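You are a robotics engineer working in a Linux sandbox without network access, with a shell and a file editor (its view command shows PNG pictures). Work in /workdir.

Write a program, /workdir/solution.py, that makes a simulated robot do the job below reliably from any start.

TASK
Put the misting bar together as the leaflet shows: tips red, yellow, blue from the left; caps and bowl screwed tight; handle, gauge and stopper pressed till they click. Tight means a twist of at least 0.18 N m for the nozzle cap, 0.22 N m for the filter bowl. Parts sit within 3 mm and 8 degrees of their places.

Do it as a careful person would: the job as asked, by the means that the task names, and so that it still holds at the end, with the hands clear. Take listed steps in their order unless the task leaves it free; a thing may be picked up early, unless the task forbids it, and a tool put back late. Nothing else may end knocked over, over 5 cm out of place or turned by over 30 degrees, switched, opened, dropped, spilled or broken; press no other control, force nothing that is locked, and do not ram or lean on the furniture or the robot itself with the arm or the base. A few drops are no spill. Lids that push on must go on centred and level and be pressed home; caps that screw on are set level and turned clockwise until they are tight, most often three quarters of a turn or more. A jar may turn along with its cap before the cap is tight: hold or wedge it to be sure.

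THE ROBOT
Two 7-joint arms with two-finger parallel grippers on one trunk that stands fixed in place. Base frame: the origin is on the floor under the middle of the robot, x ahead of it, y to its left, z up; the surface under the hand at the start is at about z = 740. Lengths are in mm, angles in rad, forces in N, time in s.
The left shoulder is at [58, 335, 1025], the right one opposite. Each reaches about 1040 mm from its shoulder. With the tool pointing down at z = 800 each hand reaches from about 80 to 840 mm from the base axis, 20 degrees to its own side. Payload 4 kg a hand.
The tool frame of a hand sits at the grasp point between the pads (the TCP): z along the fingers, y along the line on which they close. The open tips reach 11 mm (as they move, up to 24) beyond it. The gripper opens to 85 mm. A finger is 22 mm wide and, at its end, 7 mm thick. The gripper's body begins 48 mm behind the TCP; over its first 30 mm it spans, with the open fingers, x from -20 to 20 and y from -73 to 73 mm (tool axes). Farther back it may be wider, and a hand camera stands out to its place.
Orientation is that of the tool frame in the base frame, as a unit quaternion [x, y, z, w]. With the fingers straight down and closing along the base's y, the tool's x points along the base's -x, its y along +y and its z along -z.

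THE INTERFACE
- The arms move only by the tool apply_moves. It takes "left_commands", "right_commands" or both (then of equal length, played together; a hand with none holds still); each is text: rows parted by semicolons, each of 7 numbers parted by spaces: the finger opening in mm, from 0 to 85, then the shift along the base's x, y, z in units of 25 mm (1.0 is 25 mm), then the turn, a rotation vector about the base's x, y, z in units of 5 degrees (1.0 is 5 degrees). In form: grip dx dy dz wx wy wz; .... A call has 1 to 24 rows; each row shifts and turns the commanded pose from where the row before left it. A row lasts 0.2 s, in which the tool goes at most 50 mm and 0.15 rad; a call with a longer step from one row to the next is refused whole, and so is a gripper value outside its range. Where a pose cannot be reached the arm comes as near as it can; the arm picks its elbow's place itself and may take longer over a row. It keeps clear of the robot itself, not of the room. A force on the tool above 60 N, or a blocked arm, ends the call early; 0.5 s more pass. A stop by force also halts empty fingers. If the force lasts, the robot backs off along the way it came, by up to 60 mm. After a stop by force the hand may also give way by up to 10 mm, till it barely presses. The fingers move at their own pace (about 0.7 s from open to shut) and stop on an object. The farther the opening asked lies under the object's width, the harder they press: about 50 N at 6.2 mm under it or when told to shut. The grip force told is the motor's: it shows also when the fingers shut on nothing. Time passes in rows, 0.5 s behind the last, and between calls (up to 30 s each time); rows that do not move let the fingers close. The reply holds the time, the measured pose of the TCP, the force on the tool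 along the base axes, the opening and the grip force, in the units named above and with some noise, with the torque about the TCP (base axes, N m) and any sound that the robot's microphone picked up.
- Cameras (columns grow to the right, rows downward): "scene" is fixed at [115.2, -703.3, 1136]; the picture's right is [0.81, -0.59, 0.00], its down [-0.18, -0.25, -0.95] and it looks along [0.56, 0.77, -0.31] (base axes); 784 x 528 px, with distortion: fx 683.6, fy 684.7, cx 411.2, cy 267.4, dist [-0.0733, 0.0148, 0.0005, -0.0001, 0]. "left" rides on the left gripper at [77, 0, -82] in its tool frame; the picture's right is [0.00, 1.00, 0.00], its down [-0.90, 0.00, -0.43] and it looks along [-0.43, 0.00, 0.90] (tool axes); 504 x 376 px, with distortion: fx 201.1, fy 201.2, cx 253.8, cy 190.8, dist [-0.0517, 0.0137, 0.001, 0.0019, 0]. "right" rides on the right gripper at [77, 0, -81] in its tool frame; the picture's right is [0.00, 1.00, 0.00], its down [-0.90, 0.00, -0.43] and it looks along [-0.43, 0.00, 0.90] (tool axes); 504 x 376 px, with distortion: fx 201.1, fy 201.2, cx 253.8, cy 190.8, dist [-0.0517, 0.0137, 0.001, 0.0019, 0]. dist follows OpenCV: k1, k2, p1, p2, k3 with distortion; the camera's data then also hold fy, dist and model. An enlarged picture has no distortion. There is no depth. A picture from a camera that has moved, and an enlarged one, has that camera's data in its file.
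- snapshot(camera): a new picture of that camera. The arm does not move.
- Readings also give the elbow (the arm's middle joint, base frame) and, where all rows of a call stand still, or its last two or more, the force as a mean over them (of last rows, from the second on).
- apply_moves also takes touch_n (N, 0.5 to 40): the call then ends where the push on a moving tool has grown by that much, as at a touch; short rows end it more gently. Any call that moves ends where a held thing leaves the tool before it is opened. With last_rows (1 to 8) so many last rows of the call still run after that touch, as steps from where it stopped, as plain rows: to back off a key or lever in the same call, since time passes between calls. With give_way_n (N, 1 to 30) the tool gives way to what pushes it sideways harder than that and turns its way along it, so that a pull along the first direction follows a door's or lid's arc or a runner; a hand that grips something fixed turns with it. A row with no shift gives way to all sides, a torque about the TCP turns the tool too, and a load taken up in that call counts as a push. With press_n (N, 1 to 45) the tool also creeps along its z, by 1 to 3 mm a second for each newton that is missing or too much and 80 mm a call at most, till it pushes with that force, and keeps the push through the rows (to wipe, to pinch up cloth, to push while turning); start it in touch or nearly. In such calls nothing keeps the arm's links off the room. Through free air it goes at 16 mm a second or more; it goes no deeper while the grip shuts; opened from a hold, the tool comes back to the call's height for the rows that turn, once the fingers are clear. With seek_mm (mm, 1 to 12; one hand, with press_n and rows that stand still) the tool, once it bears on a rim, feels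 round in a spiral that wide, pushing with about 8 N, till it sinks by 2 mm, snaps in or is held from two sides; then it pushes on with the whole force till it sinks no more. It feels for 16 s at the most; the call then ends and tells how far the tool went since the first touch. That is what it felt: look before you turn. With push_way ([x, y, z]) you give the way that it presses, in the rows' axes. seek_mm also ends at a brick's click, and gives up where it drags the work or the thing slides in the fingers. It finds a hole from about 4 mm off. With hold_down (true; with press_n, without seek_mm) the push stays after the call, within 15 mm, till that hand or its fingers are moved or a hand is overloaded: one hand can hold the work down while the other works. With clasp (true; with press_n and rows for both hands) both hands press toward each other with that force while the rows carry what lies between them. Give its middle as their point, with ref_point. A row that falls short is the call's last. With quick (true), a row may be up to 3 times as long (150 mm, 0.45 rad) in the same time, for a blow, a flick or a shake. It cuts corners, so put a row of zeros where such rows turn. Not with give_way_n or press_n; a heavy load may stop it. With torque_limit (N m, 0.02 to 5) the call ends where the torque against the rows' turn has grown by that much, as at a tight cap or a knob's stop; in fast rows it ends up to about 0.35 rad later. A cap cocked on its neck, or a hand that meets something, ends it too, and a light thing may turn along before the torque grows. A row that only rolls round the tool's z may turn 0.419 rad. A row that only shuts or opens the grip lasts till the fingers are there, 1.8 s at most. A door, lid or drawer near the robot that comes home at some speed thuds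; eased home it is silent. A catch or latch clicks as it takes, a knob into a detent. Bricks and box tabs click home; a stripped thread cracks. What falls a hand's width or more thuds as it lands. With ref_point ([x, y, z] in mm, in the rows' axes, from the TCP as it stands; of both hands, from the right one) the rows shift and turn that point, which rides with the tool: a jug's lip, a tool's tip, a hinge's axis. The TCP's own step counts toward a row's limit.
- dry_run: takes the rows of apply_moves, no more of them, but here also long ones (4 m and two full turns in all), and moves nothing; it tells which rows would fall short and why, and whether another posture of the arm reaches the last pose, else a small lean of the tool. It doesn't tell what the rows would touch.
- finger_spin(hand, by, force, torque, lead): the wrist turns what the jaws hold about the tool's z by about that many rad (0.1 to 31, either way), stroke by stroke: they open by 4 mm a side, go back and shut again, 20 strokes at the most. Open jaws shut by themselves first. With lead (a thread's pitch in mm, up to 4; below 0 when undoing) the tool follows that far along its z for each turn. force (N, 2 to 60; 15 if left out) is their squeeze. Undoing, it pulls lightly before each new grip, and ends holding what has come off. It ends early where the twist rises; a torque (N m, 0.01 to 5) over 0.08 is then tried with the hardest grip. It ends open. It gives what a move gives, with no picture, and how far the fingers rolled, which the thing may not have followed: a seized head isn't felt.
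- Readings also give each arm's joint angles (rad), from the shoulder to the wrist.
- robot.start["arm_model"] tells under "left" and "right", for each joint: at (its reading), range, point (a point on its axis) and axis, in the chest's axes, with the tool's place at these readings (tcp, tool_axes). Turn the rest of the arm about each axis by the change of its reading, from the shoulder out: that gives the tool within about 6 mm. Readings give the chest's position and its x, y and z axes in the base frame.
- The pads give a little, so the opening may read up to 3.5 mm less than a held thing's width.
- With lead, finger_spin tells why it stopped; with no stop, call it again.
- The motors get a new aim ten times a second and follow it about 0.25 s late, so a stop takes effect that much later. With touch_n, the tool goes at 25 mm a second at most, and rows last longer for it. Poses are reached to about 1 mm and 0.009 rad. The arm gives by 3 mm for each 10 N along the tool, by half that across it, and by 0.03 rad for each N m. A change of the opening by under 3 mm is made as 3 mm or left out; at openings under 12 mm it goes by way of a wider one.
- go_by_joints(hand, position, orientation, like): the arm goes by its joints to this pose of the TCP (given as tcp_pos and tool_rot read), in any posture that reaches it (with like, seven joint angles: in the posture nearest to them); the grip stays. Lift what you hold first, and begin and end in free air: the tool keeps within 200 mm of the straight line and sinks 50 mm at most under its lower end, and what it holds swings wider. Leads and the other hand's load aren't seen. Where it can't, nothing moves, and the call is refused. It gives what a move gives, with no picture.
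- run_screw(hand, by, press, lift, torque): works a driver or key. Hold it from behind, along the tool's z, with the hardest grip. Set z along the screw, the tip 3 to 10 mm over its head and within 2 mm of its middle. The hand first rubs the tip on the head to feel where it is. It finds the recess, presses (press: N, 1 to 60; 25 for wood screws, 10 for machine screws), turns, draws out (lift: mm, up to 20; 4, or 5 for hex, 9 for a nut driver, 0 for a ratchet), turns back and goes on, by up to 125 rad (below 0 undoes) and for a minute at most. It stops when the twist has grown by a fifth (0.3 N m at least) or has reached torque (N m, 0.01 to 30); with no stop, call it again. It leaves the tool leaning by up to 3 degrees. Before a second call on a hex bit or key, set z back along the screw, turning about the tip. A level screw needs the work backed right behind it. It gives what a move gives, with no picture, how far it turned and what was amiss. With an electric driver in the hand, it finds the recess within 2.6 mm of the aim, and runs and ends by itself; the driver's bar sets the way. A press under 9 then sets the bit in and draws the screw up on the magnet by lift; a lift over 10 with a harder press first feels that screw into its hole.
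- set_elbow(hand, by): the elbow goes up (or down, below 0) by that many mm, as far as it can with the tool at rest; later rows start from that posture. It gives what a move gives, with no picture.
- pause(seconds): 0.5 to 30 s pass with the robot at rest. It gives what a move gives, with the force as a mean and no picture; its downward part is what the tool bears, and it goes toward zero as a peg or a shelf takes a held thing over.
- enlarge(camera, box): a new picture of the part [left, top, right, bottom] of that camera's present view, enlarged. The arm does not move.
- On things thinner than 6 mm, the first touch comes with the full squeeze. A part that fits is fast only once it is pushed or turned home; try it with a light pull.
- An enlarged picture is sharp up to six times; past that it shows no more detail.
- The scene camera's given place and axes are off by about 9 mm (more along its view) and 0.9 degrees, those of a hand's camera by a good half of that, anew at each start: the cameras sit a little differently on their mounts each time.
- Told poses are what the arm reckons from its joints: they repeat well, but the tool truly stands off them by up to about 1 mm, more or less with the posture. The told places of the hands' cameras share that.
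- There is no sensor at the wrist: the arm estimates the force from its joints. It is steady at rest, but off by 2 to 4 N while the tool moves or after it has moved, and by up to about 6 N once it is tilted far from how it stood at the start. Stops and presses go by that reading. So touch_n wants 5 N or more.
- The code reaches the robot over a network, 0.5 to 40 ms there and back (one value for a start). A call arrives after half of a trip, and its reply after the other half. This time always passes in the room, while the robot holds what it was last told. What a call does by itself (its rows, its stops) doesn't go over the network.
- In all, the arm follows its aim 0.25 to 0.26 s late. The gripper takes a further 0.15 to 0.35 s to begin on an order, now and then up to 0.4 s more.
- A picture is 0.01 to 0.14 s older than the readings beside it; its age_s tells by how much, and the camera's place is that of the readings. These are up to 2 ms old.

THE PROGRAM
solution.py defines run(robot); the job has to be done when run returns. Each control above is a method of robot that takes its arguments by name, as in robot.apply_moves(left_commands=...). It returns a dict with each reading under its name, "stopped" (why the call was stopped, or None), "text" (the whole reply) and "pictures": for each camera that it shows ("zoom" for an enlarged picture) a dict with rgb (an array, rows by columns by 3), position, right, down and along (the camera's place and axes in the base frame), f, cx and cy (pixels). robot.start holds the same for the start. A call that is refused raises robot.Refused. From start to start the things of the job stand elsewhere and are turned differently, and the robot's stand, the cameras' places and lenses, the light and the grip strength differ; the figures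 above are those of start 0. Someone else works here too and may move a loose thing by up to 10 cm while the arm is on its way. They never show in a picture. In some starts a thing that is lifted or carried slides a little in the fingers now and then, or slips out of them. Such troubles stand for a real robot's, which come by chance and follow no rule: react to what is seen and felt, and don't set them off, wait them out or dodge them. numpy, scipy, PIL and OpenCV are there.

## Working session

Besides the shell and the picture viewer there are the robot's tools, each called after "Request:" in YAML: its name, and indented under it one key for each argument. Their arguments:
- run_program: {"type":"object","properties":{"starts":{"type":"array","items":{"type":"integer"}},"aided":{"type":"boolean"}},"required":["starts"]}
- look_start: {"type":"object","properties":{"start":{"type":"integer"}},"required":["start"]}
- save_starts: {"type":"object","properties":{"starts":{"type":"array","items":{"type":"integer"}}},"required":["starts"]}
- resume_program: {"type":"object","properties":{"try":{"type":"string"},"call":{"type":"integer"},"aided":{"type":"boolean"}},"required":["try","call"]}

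Start 0 reads:
time: 0.0
left_tcp_pos: [418.9, 190.3, 1104.3]
left_tool_rot: [0.0, 1.0, 0.0, 0.0]
left_contact_force: [0.0, 0.0, 0.0]
left_ft_torque: [0.0, 0.0, 0.0]
left_opening: 85.1
left_grip_force: 0.0
left_joint angles: [-0.457, 0.37, -1.197, 1.456, 0.344, 1.546, 2.417]
left_elbow: [186.9, 403.1, 1418.9]
right_tcp_pos: [489.5, -234.8, 1031.7]
right_tool_rot: [0.001, 1.0, 0.0, 0.0]
right_contact_force: [0.0, 0.0, 0.0]
right_ft_torque: [0.0, 0.0, 0.0]
right_opening: 85.1
right_grip_force: 0.1
right_joint angles: [-0.457, 0.552, -1.112, 1.478, 0.494, 1.417, 2.47]
right_elbow: [248.9, -433.1, 1386.0]
chest position: [-0.1, 0.2, 1024.8]
chest axes: [[1.0, 0.0, 0.0], [0.0, 1.0, 0.0], [0.0, 0.0, 1.0]]
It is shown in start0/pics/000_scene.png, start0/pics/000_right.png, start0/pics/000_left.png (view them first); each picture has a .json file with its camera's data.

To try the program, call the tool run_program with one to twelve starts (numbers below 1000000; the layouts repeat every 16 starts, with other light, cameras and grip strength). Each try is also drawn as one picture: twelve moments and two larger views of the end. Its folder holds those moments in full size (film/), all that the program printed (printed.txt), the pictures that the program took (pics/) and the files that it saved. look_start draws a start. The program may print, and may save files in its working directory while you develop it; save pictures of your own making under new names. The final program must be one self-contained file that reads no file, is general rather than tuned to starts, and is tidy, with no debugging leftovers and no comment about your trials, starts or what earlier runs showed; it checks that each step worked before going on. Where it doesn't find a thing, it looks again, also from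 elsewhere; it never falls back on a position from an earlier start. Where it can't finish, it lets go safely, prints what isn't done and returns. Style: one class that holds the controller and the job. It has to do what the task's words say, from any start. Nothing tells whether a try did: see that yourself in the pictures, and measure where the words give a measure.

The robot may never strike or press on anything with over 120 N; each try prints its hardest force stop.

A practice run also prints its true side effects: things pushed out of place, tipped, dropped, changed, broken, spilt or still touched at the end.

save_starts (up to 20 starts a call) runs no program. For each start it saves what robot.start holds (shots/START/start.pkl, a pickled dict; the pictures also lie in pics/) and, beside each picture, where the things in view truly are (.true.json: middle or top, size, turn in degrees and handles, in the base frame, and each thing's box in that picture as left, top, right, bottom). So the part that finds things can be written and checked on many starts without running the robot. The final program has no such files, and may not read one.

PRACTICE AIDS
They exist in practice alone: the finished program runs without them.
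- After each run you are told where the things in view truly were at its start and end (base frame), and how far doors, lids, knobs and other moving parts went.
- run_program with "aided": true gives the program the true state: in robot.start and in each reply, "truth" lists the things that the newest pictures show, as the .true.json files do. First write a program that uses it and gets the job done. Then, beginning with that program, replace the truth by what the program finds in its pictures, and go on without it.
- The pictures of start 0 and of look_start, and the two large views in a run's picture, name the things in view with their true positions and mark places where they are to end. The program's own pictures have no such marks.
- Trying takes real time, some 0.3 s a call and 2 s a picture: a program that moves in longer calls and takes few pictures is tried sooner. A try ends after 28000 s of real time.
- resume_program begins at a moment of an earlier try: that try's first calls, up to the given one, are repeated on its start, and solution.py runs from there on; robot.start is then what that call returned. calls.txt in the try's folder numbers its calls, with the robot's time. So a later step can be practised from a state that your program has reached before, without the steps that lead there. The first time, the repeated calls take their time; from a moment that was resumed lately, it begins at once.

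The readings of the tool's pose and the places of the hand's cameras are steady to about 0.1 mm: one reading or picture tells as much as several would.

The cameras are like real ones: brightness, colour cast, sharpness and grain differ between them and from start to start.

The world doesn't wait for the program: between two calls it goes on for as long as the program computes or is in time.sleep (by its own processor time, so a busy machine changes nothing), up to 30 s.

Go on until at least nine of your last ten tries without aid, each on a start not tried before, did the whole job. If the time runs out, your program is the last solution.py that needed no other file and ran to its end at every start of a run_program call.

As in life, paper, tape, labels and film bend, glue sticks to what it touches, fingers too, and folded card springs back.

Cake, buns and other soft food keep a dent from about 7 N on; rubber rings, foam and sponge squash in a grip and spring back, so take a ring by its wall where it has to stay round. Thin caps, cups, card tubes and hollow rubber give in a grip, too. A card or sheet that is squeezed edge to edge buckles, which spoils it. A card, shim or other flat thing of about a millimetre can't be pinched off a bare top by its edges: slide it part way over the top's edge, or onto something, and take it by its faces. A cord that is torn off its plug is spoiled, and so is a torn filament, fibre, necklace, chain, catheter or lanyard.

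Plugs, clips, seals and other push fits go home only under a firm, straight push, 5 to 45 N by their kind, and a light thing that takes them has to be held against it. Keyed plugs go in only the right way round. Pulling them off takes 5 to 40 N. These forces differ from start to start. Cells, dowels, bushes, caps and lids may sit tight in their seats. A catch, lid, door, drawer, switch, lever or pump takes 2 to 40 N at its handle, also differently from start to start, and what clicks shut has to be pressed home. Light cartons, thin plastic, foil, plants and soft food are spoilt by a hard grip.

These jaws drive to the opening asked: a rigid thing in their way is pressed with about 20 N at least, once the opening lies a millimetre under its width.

```bash
cd /workdir; ls -laR . | head -50; cat start0/pics/*.json; nproc; free -g; python3 -c "import cv2, scipy, numpy; print(cv2.__version__, scipy.__version__, numpy.__version__)"
```

```text
.:
total 16
drwxr-xr-x  4 agent agent 4096 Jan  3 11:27 .
drwxr-xr-x 22 root  root  4096 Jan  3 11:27 ..
drwxr-xr-x  2 agent agent 4096 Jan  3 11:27 pics
drwxr-xr-x  3 agent agent 4096 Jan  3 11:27 start0

./pics:
total 8
drwxr-xr-x 2 agent agent 4096 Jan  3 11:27 .
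drwxr-xr-x 4 agent agent 4096 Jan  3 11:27 ..

./start0:
total 12
drwxr-xr-x 3 agent agent 4096 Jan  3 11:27 .
drwxr-xr-x 4 agent agent 4096 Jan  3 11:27 ..
drwxr-xr-x 2 agent agent 4096 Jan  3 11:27 pics

./start0/pics:
total 1208
drwxr-xr-x 2 agent agent   4096 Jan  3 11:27 .
drwxr-xr-x 3 agent agent   4096 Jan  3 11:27 ..
-rw-r--r-- 1 agent agent    272 Jan  1  1970 000_left.json
-rw-r--r-- 1 agent agent 275414 Jan  1  1970 000_left.png
-rw-r--r-- 1 agent agent    271 Jan  1  1970 000_right.json
-rw-r--r-- 1 agent agent 252828 Jan  1  1970 000_right.png
-rw-r--r-- 1 agent agent    276 Jan  1  1970 000_scene.json
-rw-r--r-- 1 agent agent 681184 Jan  1  1970 000_scene.png
{"position": [340.9, 190.7, 1185.3], "right": [0.0006, 1.0, -0.0001], "down": [0.9025, -0.0005, 0.4308], "along": [0.4308, -0.0003, -0.9025], "f": 201.1, "cx": 253.8, "cy": 190.8, "fy": 201.2, "dist": [-0.0517, 0.0137, 0.001, 0.0019, 0], "model": "radial", "age_s": 0.045}{"position": [412.2, -233.9, 1114.3], "right": [0.0026, 1.0, 0.001], "down": [0.9025, -0.0027, 0.4305], "along": [0.4305, -0.0003, -0.9025], "f": 201.1, "cx": 253.8, "cy": 190.8, "fy": 201.2, "dist": [-0.0517, 0.0137, 0.001, 0.0019, 0], "model": "radial", "age_s": 0.052}{"position": [115.2, -703.3, 1136.0], "right": [0.8098, -0.5867, 0.0], "down": [-0.1828, -0.2523, -0.9502], "along": [0.5575, 0.7695, -0.3116], "f": 683.6, "cx": 411.2, "cy": 267.4, "fy": 684.7, "dist": [-0.0733, 0.0148, 0.0005, -0.0001, 0], "model": "radial", "age_s": 0.058}2
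               total        used        free      shared  buff/cache   available
Mem:               3           0           3           0           0           3
Swap:              0           0           0
4.12.0 1.16.1 2.3.5
```

View /workdir/start0/pics/000_scene.png

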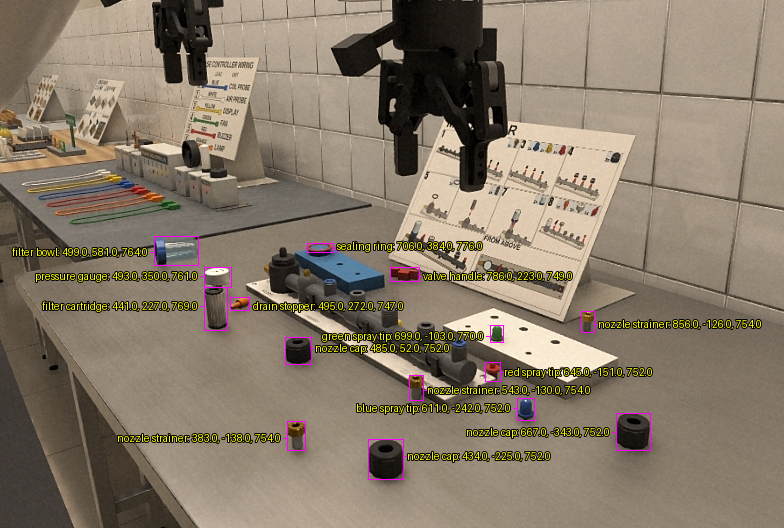

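View /workdir/start0/pics/000_right.png

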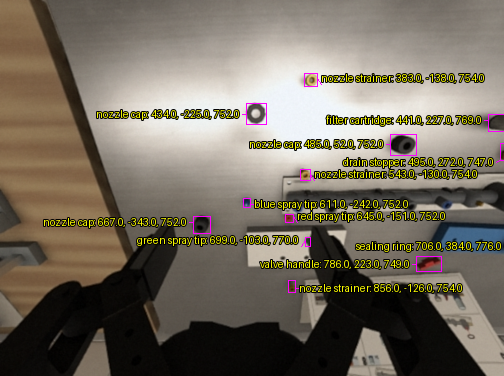

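View /workdir/start0/pics/000_left.png

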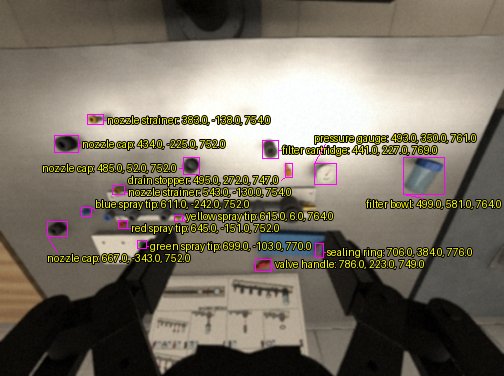

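Request:
save_starts:
  starts: [0,1,2,3,4,5,6,7,8,9,10,11,12,13,14,15]

```text
shots/0: start.pkl, pics/000_scene.true.json, pics/000_right.true.json, pics/000_left.true.json
shots/1: start.pkl, pics/000_scene.true.json, pics/000_right.true.json, pics/000_left.true.json
shots/2: start.pkl, pics/000_scene.true.json, pics/000_right.true.json, pics/000_left.true.json
shots/3: start.pkl, pics/000_scene.true.json, pics/000_right.true.json, pics/000_left.true.json
shots/4: start.pkl, pics/000_scene.true.json, pics/000_right.true.json, pics/000_left.true.json
shots/5: start.pkl, pics/000_scene.true.json, pics/000_right.true.json, pics/000_left.true.json
shots/6: start.pkl, pics/000_scene.true.json, pics/000_right.true.json, pics/000_left.true.json
shots/7: start.pkl, pics/000_scene.true.json, pics/000_right.true.json, pics/000_left.true.json
shots/8: start.pkl, pics/000_scene.true.json, pics/000_right.true.json, pics/000_left.true.json
shots/9: start.pkl, pics/000_scene.true.json, pics/000_right.true.json, pics/000_left.true.json
shots/10: start.pkl, pics/000_scene.true.json, pics/000_right.true.json, pics/000_left.true.json
shots/11: start.pkl, pics/000_scene.true.json, pics/000_right.true.json, pics/000_left.true.json
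shots/12: start.pkl, pics/000_scene.true.json, pics/000_right.true.json, pics/000_left.true.json
shots/13: start.pkl, pics/000_scene.true.json, pics/000_right.true.json, pics/000_left.true.json
shots/14: start.pkl, pics/000_scene.true.json, pics/000_right.true.json, pics/000_left.true.json
shots/15: start.pkl, pics/000_scene.true.json, pics/000_right.true.json, pics/000_left.true.json
```

```bash
cd /workdir; cat > solution.py <<'EOF'
import pickle
import numpy as np
from PIL import Image
def run(robot):
    print({k:v for k,v in robot.start.items() if k!='pictures'})
    for i,box in enumerate([[380,110,650,330],[420,130,550,220],[510,130,640,220],[400,175,530,265],[490,185,620,275],[385,225,515,315],[470,235,600,325],[240,230,370,330],[320,270,450,360],[400,300,530,420],[140,225,270,340],[430,290,640,430],[280,230,430,300]]):
        r=robot.enlarge(camera='scene',box=box)
        p=r['pictures']['zoom']
        print(i,p['rgb'].shape,{k:v for k,v in p.items() if k!='rgb'})
        Image.fromarray(p['rgb']).save(f'z{i}.png')
    print(r['text'])
    print(r.keys())
EOF
```

```text
(no output)
```

Request:
run_program:
  starts: [0]
  aided: true

```text
start 0: the program ran to its end; ended at 3 s after 13 calls; force stops 0; side effects: none; picture: runs/002_start0/film.png
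truly, at the start (base frame, mm): nozzle strainer middle [543.0, -130.0, 754.0], turned -3.0 degrees; nozzle strainer middle [856.0, -126.0, 754.0], turned 141.0 degrees; nozzle strainer middle [383.0, -138.0, 754.0], turned -40.0 degrees; red spray tip middle [645.0, -151.0, 752.0], turned -160.0 degrees; yellow spray tip middle [615.0, 6.0, 764.0], turned -42.0 degrees; blue spray tip middle [611.0, -242.0, 752.0], turned -110.0 degrees; sealing ring middle [706.0, 384.0, 776.0], turned -93.0 degrees; filter cartridge middle [441.0, 227.0, 769.0], turned 106.0 degrees; nozzle cap middle [434.0, -225.0, 752.0], turned 179.0 degrees; nozzle cap middle [667.0, -343.0, 752.0], turned -79.0 degrees; nozzle cap middle [485.0, 52.0, 752.0], turned -56.0 degrees; filter bowl middle [499.0, 581.0, 764.0], turned 80.0 degrees; valve handle middle [786.0, 223.0, 749.0], turned -148.0 degrees; pressure gauge middle [493.0, 350.0, 761.0], turned -75.0 degrees; drain stopper middle [495.0, 272.0, 747.0], turned -161.0 degrees; green spray tip middle [699.0, -103.0, 770.0], turned -88.0 degrees
truly, at the end (base frame, mm): nozzle strainer middle [543.0, -130.0, 754.0], turned -3.0 degrees; nozzle strainer middle [856.0, -126.0, 754.0], turned 141.0 degrees; nozzle strainer middle [383.0, -138.0, 754.0], turned -40.0 degrees; red spray tip middle [645.0, -151.0, 752.0], turned -160.0 degrees; yellow spray tip middle [615.0, 6.0, 764.0], turned -42.0 degrees; blue spray tip middle [611.0, -242.0, 752.0], turned -110.0 degrees; sealing ring middle [706.0, 384.0, 776.0], turned -93.0 degrees; filter cartridge middle [441.0, 227.0, 769.0], turned 106.0 degrees; nozzle cap middle [434.0, -225.0, 752.0], turned 179.0 degrees; nozzle cap middle [667.0, -343.0, 752.0], turned -79.0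 degrees; nozzle cap middle [485.0, 52.0, 752.0], turned -56.0 degrees; filter bowl middle [499.0, 581.0, 764.0], turned 80.0 degrees; valve handle middle [786.0, 223.0, 749.0], turned -148.0 degrees; pressure gauge middle [493.0, 350.0, 761.0], turned -75.0 degrees; drain stopper middle [495.0, 272.0, 747.0], turned -161.0 degrees; green spray tip middle [699.0, -103.0, 770.0], turned -88.0 degrees
ray([ 0.5575,  0.7695, -0.3116]), 'f': 3990.0, 'cx': 76.5, 'cy': 540.7, 'age_s': 0.086}
4 (527, 784, 3) {'position': array([ 115.2, -703.3, 1136. ]), 'right': array([ 0.8098, -0.5867,  0.    ]), 'down': array([-0.1828, -0.2523, -0.9502]), 'along': array([ 0.5575,  0.7695, -0.3116]), 'f': 3978.4, 'cx': -450.0, 'cy': 482.8, 'age_s': 0.089}
5 (527, 784, 3) {'position': array([ 115.2, -703.3, 1136. ]), 'right': array([ 0.8098, -0.5867,  0.    ]), 'down': array([-0.1828, -0.2523, -0.9502]), 'along': array([ 0.5575,  0.7695, -0.3116]), 'f': 4001.7, 'cx': 164.3, 'cy': 248.2, 'age_s': 0.072}
6 (527, 784, 3) {'position': array([ 115.2, -703.3, 1136. ]), 'right': array([ 0.8098, -0.5867,  0.    ]), 'down': array([-0.1828, -0.2523, -0.9502]), 'along': array([ 0.5575,  0.7695, -0.3116]), 'f': 3986.1, 'cx': -333.6, 'cy': 189.7, 'age_s': 0.085}
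7 (527, 784, 3) {'position': array([ 115.2, -703.3, 1136. ]), 'right': array([ 0.8098, -0.5867,  0.    ]), 'down': array([-0.1828, -0.2523, -0.9502]), 'along': array([ 0.5575,  0.7695, -0.3116]), 'f': 3587.8, 'cx': 951.4, 'cy': 197.1, 'age_s': 0.077}
8 (527, 784, 3) {'position': array([ 115.2, -703.3, 1136. ]), 'right': array([ 0.8098, -0.5867,  0.    ]), 'down': array([-0.1828, -0.2523, -0.9502]), 'along': array([ 0.5575,  0.7695, -0.3116]), 'f': 3997.8, 'cx': 545.5, 'cy': -15.0, 'age_s': 0.09}
9 (527, 784, 3) {'position': array([ 115.2, -703.3, 1136. ]), 'right': array([ 0.8098, -0.5867,  0.    ]), 'down': array([-0.1828, -0.2523, -0.9502]), 'along': array([ 0.5575,  0.7695, -0.3116]), 'f': 2985.9, 'cx': 155.5, 'cy': -142.3, 'age_s': 0.113}
10 (527, 784, 3) {'position': array([ 115.2, -703.3, 1136. ]), 'right': array([ 0.8098, -0.5867,  0.    ]), 'down': array([-0.1828, -0.2523, -0.9502]), 'along': array([ 0.5575,  0.7695, -0.3116]), 'f': 3101.3, 'cx': 1336.0, 'cy': 194.3, 'age_s': 0.116}
11 (527, 784, 3) {'position': array([ 115.2, -703.3, 1136. ]), 'right': array([ 0.8098, -0.5867,  0.    ]), 'down': array([-0.1828, -0.2523, -0.9502]), 'along': array([ 0.5575,  0.7695, -0.3116]), 'f': 2518.9, 'cx': -69.5, 'cy': -80.8, 'age_s': 0.071}
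12 (527, 784, 3) {'position': array([ 115.2, -703.3, 1136. ]), 'right': array([ 0.8098, -0.5867,  0.    ]), 'down': array([-0.1828, -0.2523, -0.9502]), 'along': array([ 0.5575,  0.7695, -0.3116]), 'f': 3563.9, 'cx': 685.7, 'cy': 276.0, 'age_s': 0.074}
5.21 times; it has an f, cx and cy of its own
dict_keys(['stopped', 'text', '5.21 times; it has an f, cx and cy of its own', 'truth', 'pictures'])
```

```bash
cd /workdir; ls -R runs | head -80; head -c 5000 runs/002_start0/printed.txt; cat shots/0/pics/000_scene.true.json
```

```text
runs:
002_start0

runs/002_start0:
calls.txt
film
film.png
pics
printed.txt
solution.py
z0.png
z1.png
z10.png
z11.png
z12.png
z2.png
z3.png
z4.png
z5.png
z6.png
z7.png
z8.png
z9.png

runs/002_start0/film:
00_0s.png
01_0s.png
02_0s.png
03_0s.png
04_0s.png
05_0s.png
06_3s.png
07_3s.png
08_3s.png
09_3s.png
10_3s.png
11_3s.png

runs/002_start0/pics:
000_left.json
000_left.png
000_right.json
000_right.png
000_scene.json
000_scene.png
001_zoom.json
001_zoom.png
002_zoom.json
002_zoom.png
003_zoom.json
003_zoom.png
004_zoom.json
004_zoom.png
005_zoom.json
005_zoom.png
006_zoom.json
006_zoom.png
007_zoom.json
007_zoom.png
008_zoom.json
008_zoom.png
009_zoom.json
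009_zoom.png
010_zoom.json
010_zoom.png
011_zoom.json
011_zoom.png
012_zoom.json
012_zoom.png
013_zoom.json
013_zoom.png
{'stopped': None, 'text': 'time: 0.0\nleft_tcp_pos: [418.9, 190.3, 1104.3]\nleft_tool_rot: [0.0, 1.0, 0.0, 0.0]\nleft_contact_force: [0.0, 0.0, 0.0]\nleft_ft_torque: [0.0, 0.0, 0.0]\nleft_opening: 85.1\nleft_grip_force: 0.0\nleft_joint angles: [-0.457, 0.37, -1.197, 1.456, 0.344, 1.546, 2.417]\nleft_elbow: [186.9, 403.1, 1418.9]\nright_tcp_pos: [489.5, -234.8, 1031.7]\nright_tool_rot: [0.001, 1.0, 0.0, 0.0]\nright_contact_force: [0.0, 0.0, 0.0]\nright_ft_torque: [0.0, 0.0, 0.0]\nright_opening: 85.1\nright_grip_force: 0.1\nright_joint angles: [-0.457, 0.552, -1.112, 1.478, 0.494, 1.417, 2.47]\nright_elbow: [248.9, -433.1, 1386.0]\nchest position: [-0.1, 0.2, 1024.8]\nchest axes: [[1.0, 0.0, 0.0], [0.0, 1.0, 0.0], [0.0, 0.0, 1.0]]', 'time': 0.0, 'left_tcp_pos': [418.9, 190.3, 1104.3], 'left_tool_rot': [0.0, 1.0, 0.0, 0.0], 'left_contact_force': [0.0, 0.0, 0.0], 'left_ft_torque': [0.0, 0.0, 0.0], 'left_opening': 85.1, 'left_grip_force': 0.0, 'left_joint angles': [-0.457, 0.37, -1.197, 1.456, 0.344, 1.546, 2.417], 'left_elbow': [186.9, 403.1, 1418.9], 'right_tcp_pos': [489.5, -234.8, 1031.7], 'right_tool_rot': [0.001, 1.0, 0.0, 0.0], 'right_contact_force': [0.0, 0.0, 0.0], 'right_ft_torque': [0.0, 0.0, 0.0], 'right_opening': 85.1, 'right_grip_force': 0.1, 'right_joint angles': [-0.457, 0.552, -1.112, 1.478, 0.494, 1.417, 2.47], 'right_elbow': [248.9, -433.1, 1386.0], 'chest position': [-0.1, 0.2, 1024.8], 'chest axes': [[1.0, 0.0, 0.0], [0.0, 1.0, 0.0], [0.0, 0.0, 1.0]], 'truth': [{'name': 'nozzle strainer', 'centre': [543.0, -130.0, 754.0], 'size': [18.0, 17.0, 28.0], 'yaw': -3.0, 'tilt': 0, 'foot_top_z': [740.0, 768.0]}, {'name': 'nozzle strainer', 'centre':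 [856.0, -126.0, 754.0], 'size': [18.0, 17.0, 28.0], 'yaw': 141.0, 'tilt': 0, 'foot_top_z': [740.0, 768.0]}, {'name': 'nozzle strainer', 'centre': [383.0, -138.0, 754.0], 'size': [18.0, 17.0, 28.0], 'yaw': -40.0, 'tilt': 0, 'foot_top_z': [740.0, 768.0]}, {'name': 'red spray tip', 'centre': [645.0, -151.0, 752.0], 'size': [18.0, 18.0, 24.0], 'yaw': -160.0, 'tilt': 180, 'foot_top_z': [740.0, 764.0]}, {'name': 'yellow spray tip', 'centre': [615.0, 6.0, 764.0], 'size': [18.0, 18.0, 24.0], 'yaw': -42.0, 'tilt': 0, 'foot_top_z': [752.0, 776.0]}, {'name': 'blue spray tip', 'centre': [611.0, -242.0, 752.0], 'size': [18.0, 18.0, 24.0], 'yaw': -110.0, 'tilt': 0, 'foot_top_z': [740.0, 764.0]}, {'name': 'sealing ring', 'centre': [706.0, 384.0, 776.0], 'size': [49.0, 48.0, 4.0], 'yaw': -93.0, 'tilt': 0, 'foot_top_z': [774.0, 778.0]}, {'name': 'filter cartridge', 'centre': [441.0, 227.0, 769.0], 'size': [28.0, 26.0, 58.0], 'yaw': 106.0, 'tilt': 0, 'foot_top_z': [740.0, 798.0]}, {'name': 'nozzle cap', 'centre': [434.0, -225.0, 752.0], 'size': [34.0, 32.0, 25.0], 'yaw': 179.0, 'tilt': 0, 'foot_top_z': [740.0, 765.0]}, {'name': 'nozzle cap', 'centre': [667.0, -343.0, 752.0], 'size': [34.0, 32.0, 25.0], 'yaw': -79.0, 'tilt': 0, 'foot_top_z': [740.0, 765.0]}, {'name': 'nozzle cap', 'centre': [485.0, 52.0, 752.0], 'size': [34.0, 32.0, 25.0], 'yaw': -56.0, 'tilt': 0, 'foot_top_z': [740.0, 765.0]}, {'name': 'filter bowl', 'centre': [499.0, 581.0, 764.0], 'size': [51.0, 50.0, 76.0], 'yaw': 80.0, 'tilt': 91, 'foot_top_z': [738.0, 790.0]}, {'name': 'valve handle', 'centre': [786.0, 223.0, 749.0], 'size': [16.0, 52.0, 19.0], 'yaw': -148.0, 'tilt': 0, 'foot_top_z': [740.0, 759.0]}, {'name': 'pressure gauge', 'centre': [493.0, 350.0, 761.0], 'size': [42.0, 42.0, 42.0], 'yaw': -75.0, 'tilt': 0, 'foot_top_z':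 [740.0, 782.0]}, {'name': 'drain stopper', 'centre': [495.0, 272.0, 747.0], 'size': [15.0, 15.0, 32.0], 'yaw': -161.0, 'tilt': 90, 'foot_top_z': [740.0, 755.0]}, {'name': 'green spray tip', 'centre': [699.0, -103.0, 770.0], 'size': [18.0, 18.0, 24.0], 'yaw': -88.0, 'tilt': 0, 'foot_top_z': [758.0, 782.0]}], 'arm_model': {'left': {'at': [-0.45745, 0.37018, -1.19695, 1.45526, 0.34366, 1.54671, 2.41798], 'range': [[-3.05433, 3.05433], [-2.19911, 2.19911], [-3.05433, 3.05433], [0.03491, 2.53073], [-3.05433, 3.05433], [-2.04204, 2.04204], [-3.05433, 3.05433]], 'point': [[60.0, 330.0, -128.4], [57.6, 334.8, 0.0], [123.1, 374.1, 196.1], [187.4, 403.2, 394.4], [339.7, 260.7, 391.6], [418.9, 190.5, 389.1], [418.9, 190.3, 221.7]], 'axis': [[0.0, 0.0, -1.0], [-0.4416, 0.8972, 0.0], [0.3246, 0.1597, 0.9323], [0.6174, 0.7109, -0.3368], [0.7492, -0.6619, -0.0237], [0.6621, 0.7494, 0.0001], [0.0004, -0.0002, -1.0]], 'slides': [False, False, False, False, False, False, False], 'tcp': [418.9, 190.3, 79.6], 'tool_axes': [[-1.0, 0.0001, -0.0004], [0.0001, 1.0, -0.0002], [0.0004, -0.0002, -1.0]]}, 'right': {'at': [-0.4571, 0.551, -1.11143, 1.47882, 0.4941, 1.41686, 2.46947], 'range': [[-3.05433, 3.05433], [-2.19911, 2.19911], [-3.05433, 3.05433], [0.03491, 2.53073], [-3.05433, 3.05433], [-2.04204, 2.04204], [-3.05433, 3.05433]], 'point': [[60.0, -330.0, -128.4], [57.6, -334.8, 0.0], [153.6, -389.1, 179.3], [249.4, -433.1, 361.5], [407.7, -300.4, 332.6], [489.6, -235.3, 316.5], [489.5, -235.0, 149.0]]{"time_s": 0.0, "things": [{"name": "nozzle strainer", "centre": [543.0, -130.0, 754.0], "size": [18.0, 17.0, 28.0], "yaw": -3.0, "tilt": 0, "foot_top_z": [740.0, 768.0], "box": [409, 375, 423, 400]}, {"name": "nozzle strainer", "centre": [856.0, -126.0, 754.0], "size": [18.0, 17.0, 28.0], "yaw":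 141.0, "tilt": 0, "foot_top_z": [740.0, 768.0], "box": [581, 311, 594, 332]}, {"name": "nozzle strainer", "centre": [383.0, -138.0, 754.0], "size": [18.0, 17.0, 28.0], "yaw": -40.0, "tilt": 0, "foot_top_z": [740.0, 768.0], "box": [287, 421, 305, 450]}, {"name": "red spray tip", "centre": [645.0, -151.0, 752.0], "size": [18.0, 18.0, 24.0], "yaw": -160.0, "tilt": 180, "foot_top_z": [740.0, 764.0], "box": [485, 362, 500, 381]}, {"name": "yellow spray tip", "centre": [615.0, 6.0, 764.0], "size": [18.0, 18.0, 24.0], "yaw": -42.0, "tilt": 0, "foot_top_z": [752.0, 776.0]}, {"name": "blue spray tip", "centre": [611.0, -242.0, 752.0], "size": [18.0, 18.0, 24.0], "yaw": -110.0, "tilt": 0, "foot_top_z": [740.0, 764.0], "box": [517, 398, 534, 420]}, {"name": "sealing ring", "centre": [706.0, 384.0, 776.0], "size": [49.0, 48.0, 4.0], "yaw": -93.0, "tilt": 0, "foot_top_z": [774.0, 778.0], "box": [307, 243, 333, 252]}, {"name": "filter cartridge", "centre": [441.0, 227.0, 769.0], "size": [28.0, 26.0, 58.0], "yaw": 106.0, "tilt": 0, "foot_top_z": [740.0, 798.0], "box": [204, 287, 227, 330]}, {"name": "nozzle cap", "centre": [434.0, -225.0, 752.0], "size": [34.0, 32.0, 25.0], "yaw": 179.0, "tilt": 0, "foot_top_z": [740.0, 765.0], "box": [368, 439, 403, 479]}, {"name": "nozzle cap", "centre": [667.0, -343.0, 752.0], "size": [34.0, 32.0, 25.0], "yaw": -79.0, "tilt": 0, "foot_top_z": [740.0, 765.0], "box": [616, 413, 650, 450]}, {"name": "nozzle cap", "centre": [485.0, 52.0, 752.0], "size": [34.0, 32.0, 25.0], "yaw": -56.0, "tilt": 0, "foot_top_z": [740.0, 765.0], "box": [285, 337, 311, 364]}, {"name": "filter bowl", "centre": [499.0, 581.0, 764.0], "size": [51.0, 50.0, 76.0], "yaw": 80.0, "tilt": 91, "foot_top_z": [738.0, 790.0], "box": [154, 236, 198, 265]}, {"name": "valve handle", "centre":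 [786.0, 223.0, 749.0], "size": [16.0, 52.0, 19.0], "yaw": -148.0, "tilt": 0, "foot_top_z": [740.0, 759.0], "box": [390, 267, 419, 281]}, {"name": "pressure gauge", "centre": [493.0, 350.0, 761.0], "size": [42.0, 42.0, 42.0], "yaw": -75.0, "tilt": 0, "foot_top_z": [740.0, 782.0], "box": [204, 267, 231, 287]}, {"name": "drain stopper", "centre": [495.0, 272.0, 747.0], "size": [15.0, 15.0, 32.0], "yaw": -161.0, "tilt": 90, "foot_top_z": [740.0, 755.0], "box": [230, 297, 249, 310]}, {"name": "green spray tip", "centre": [699.0, -103.0, 770.0], "size": [18.0, 18.0, 24.0], "yaw": -88.0, "tilt": 0, "foot_top_z": [758.0, 782.0], "box": [490, 325, 503, 342]}]}
```

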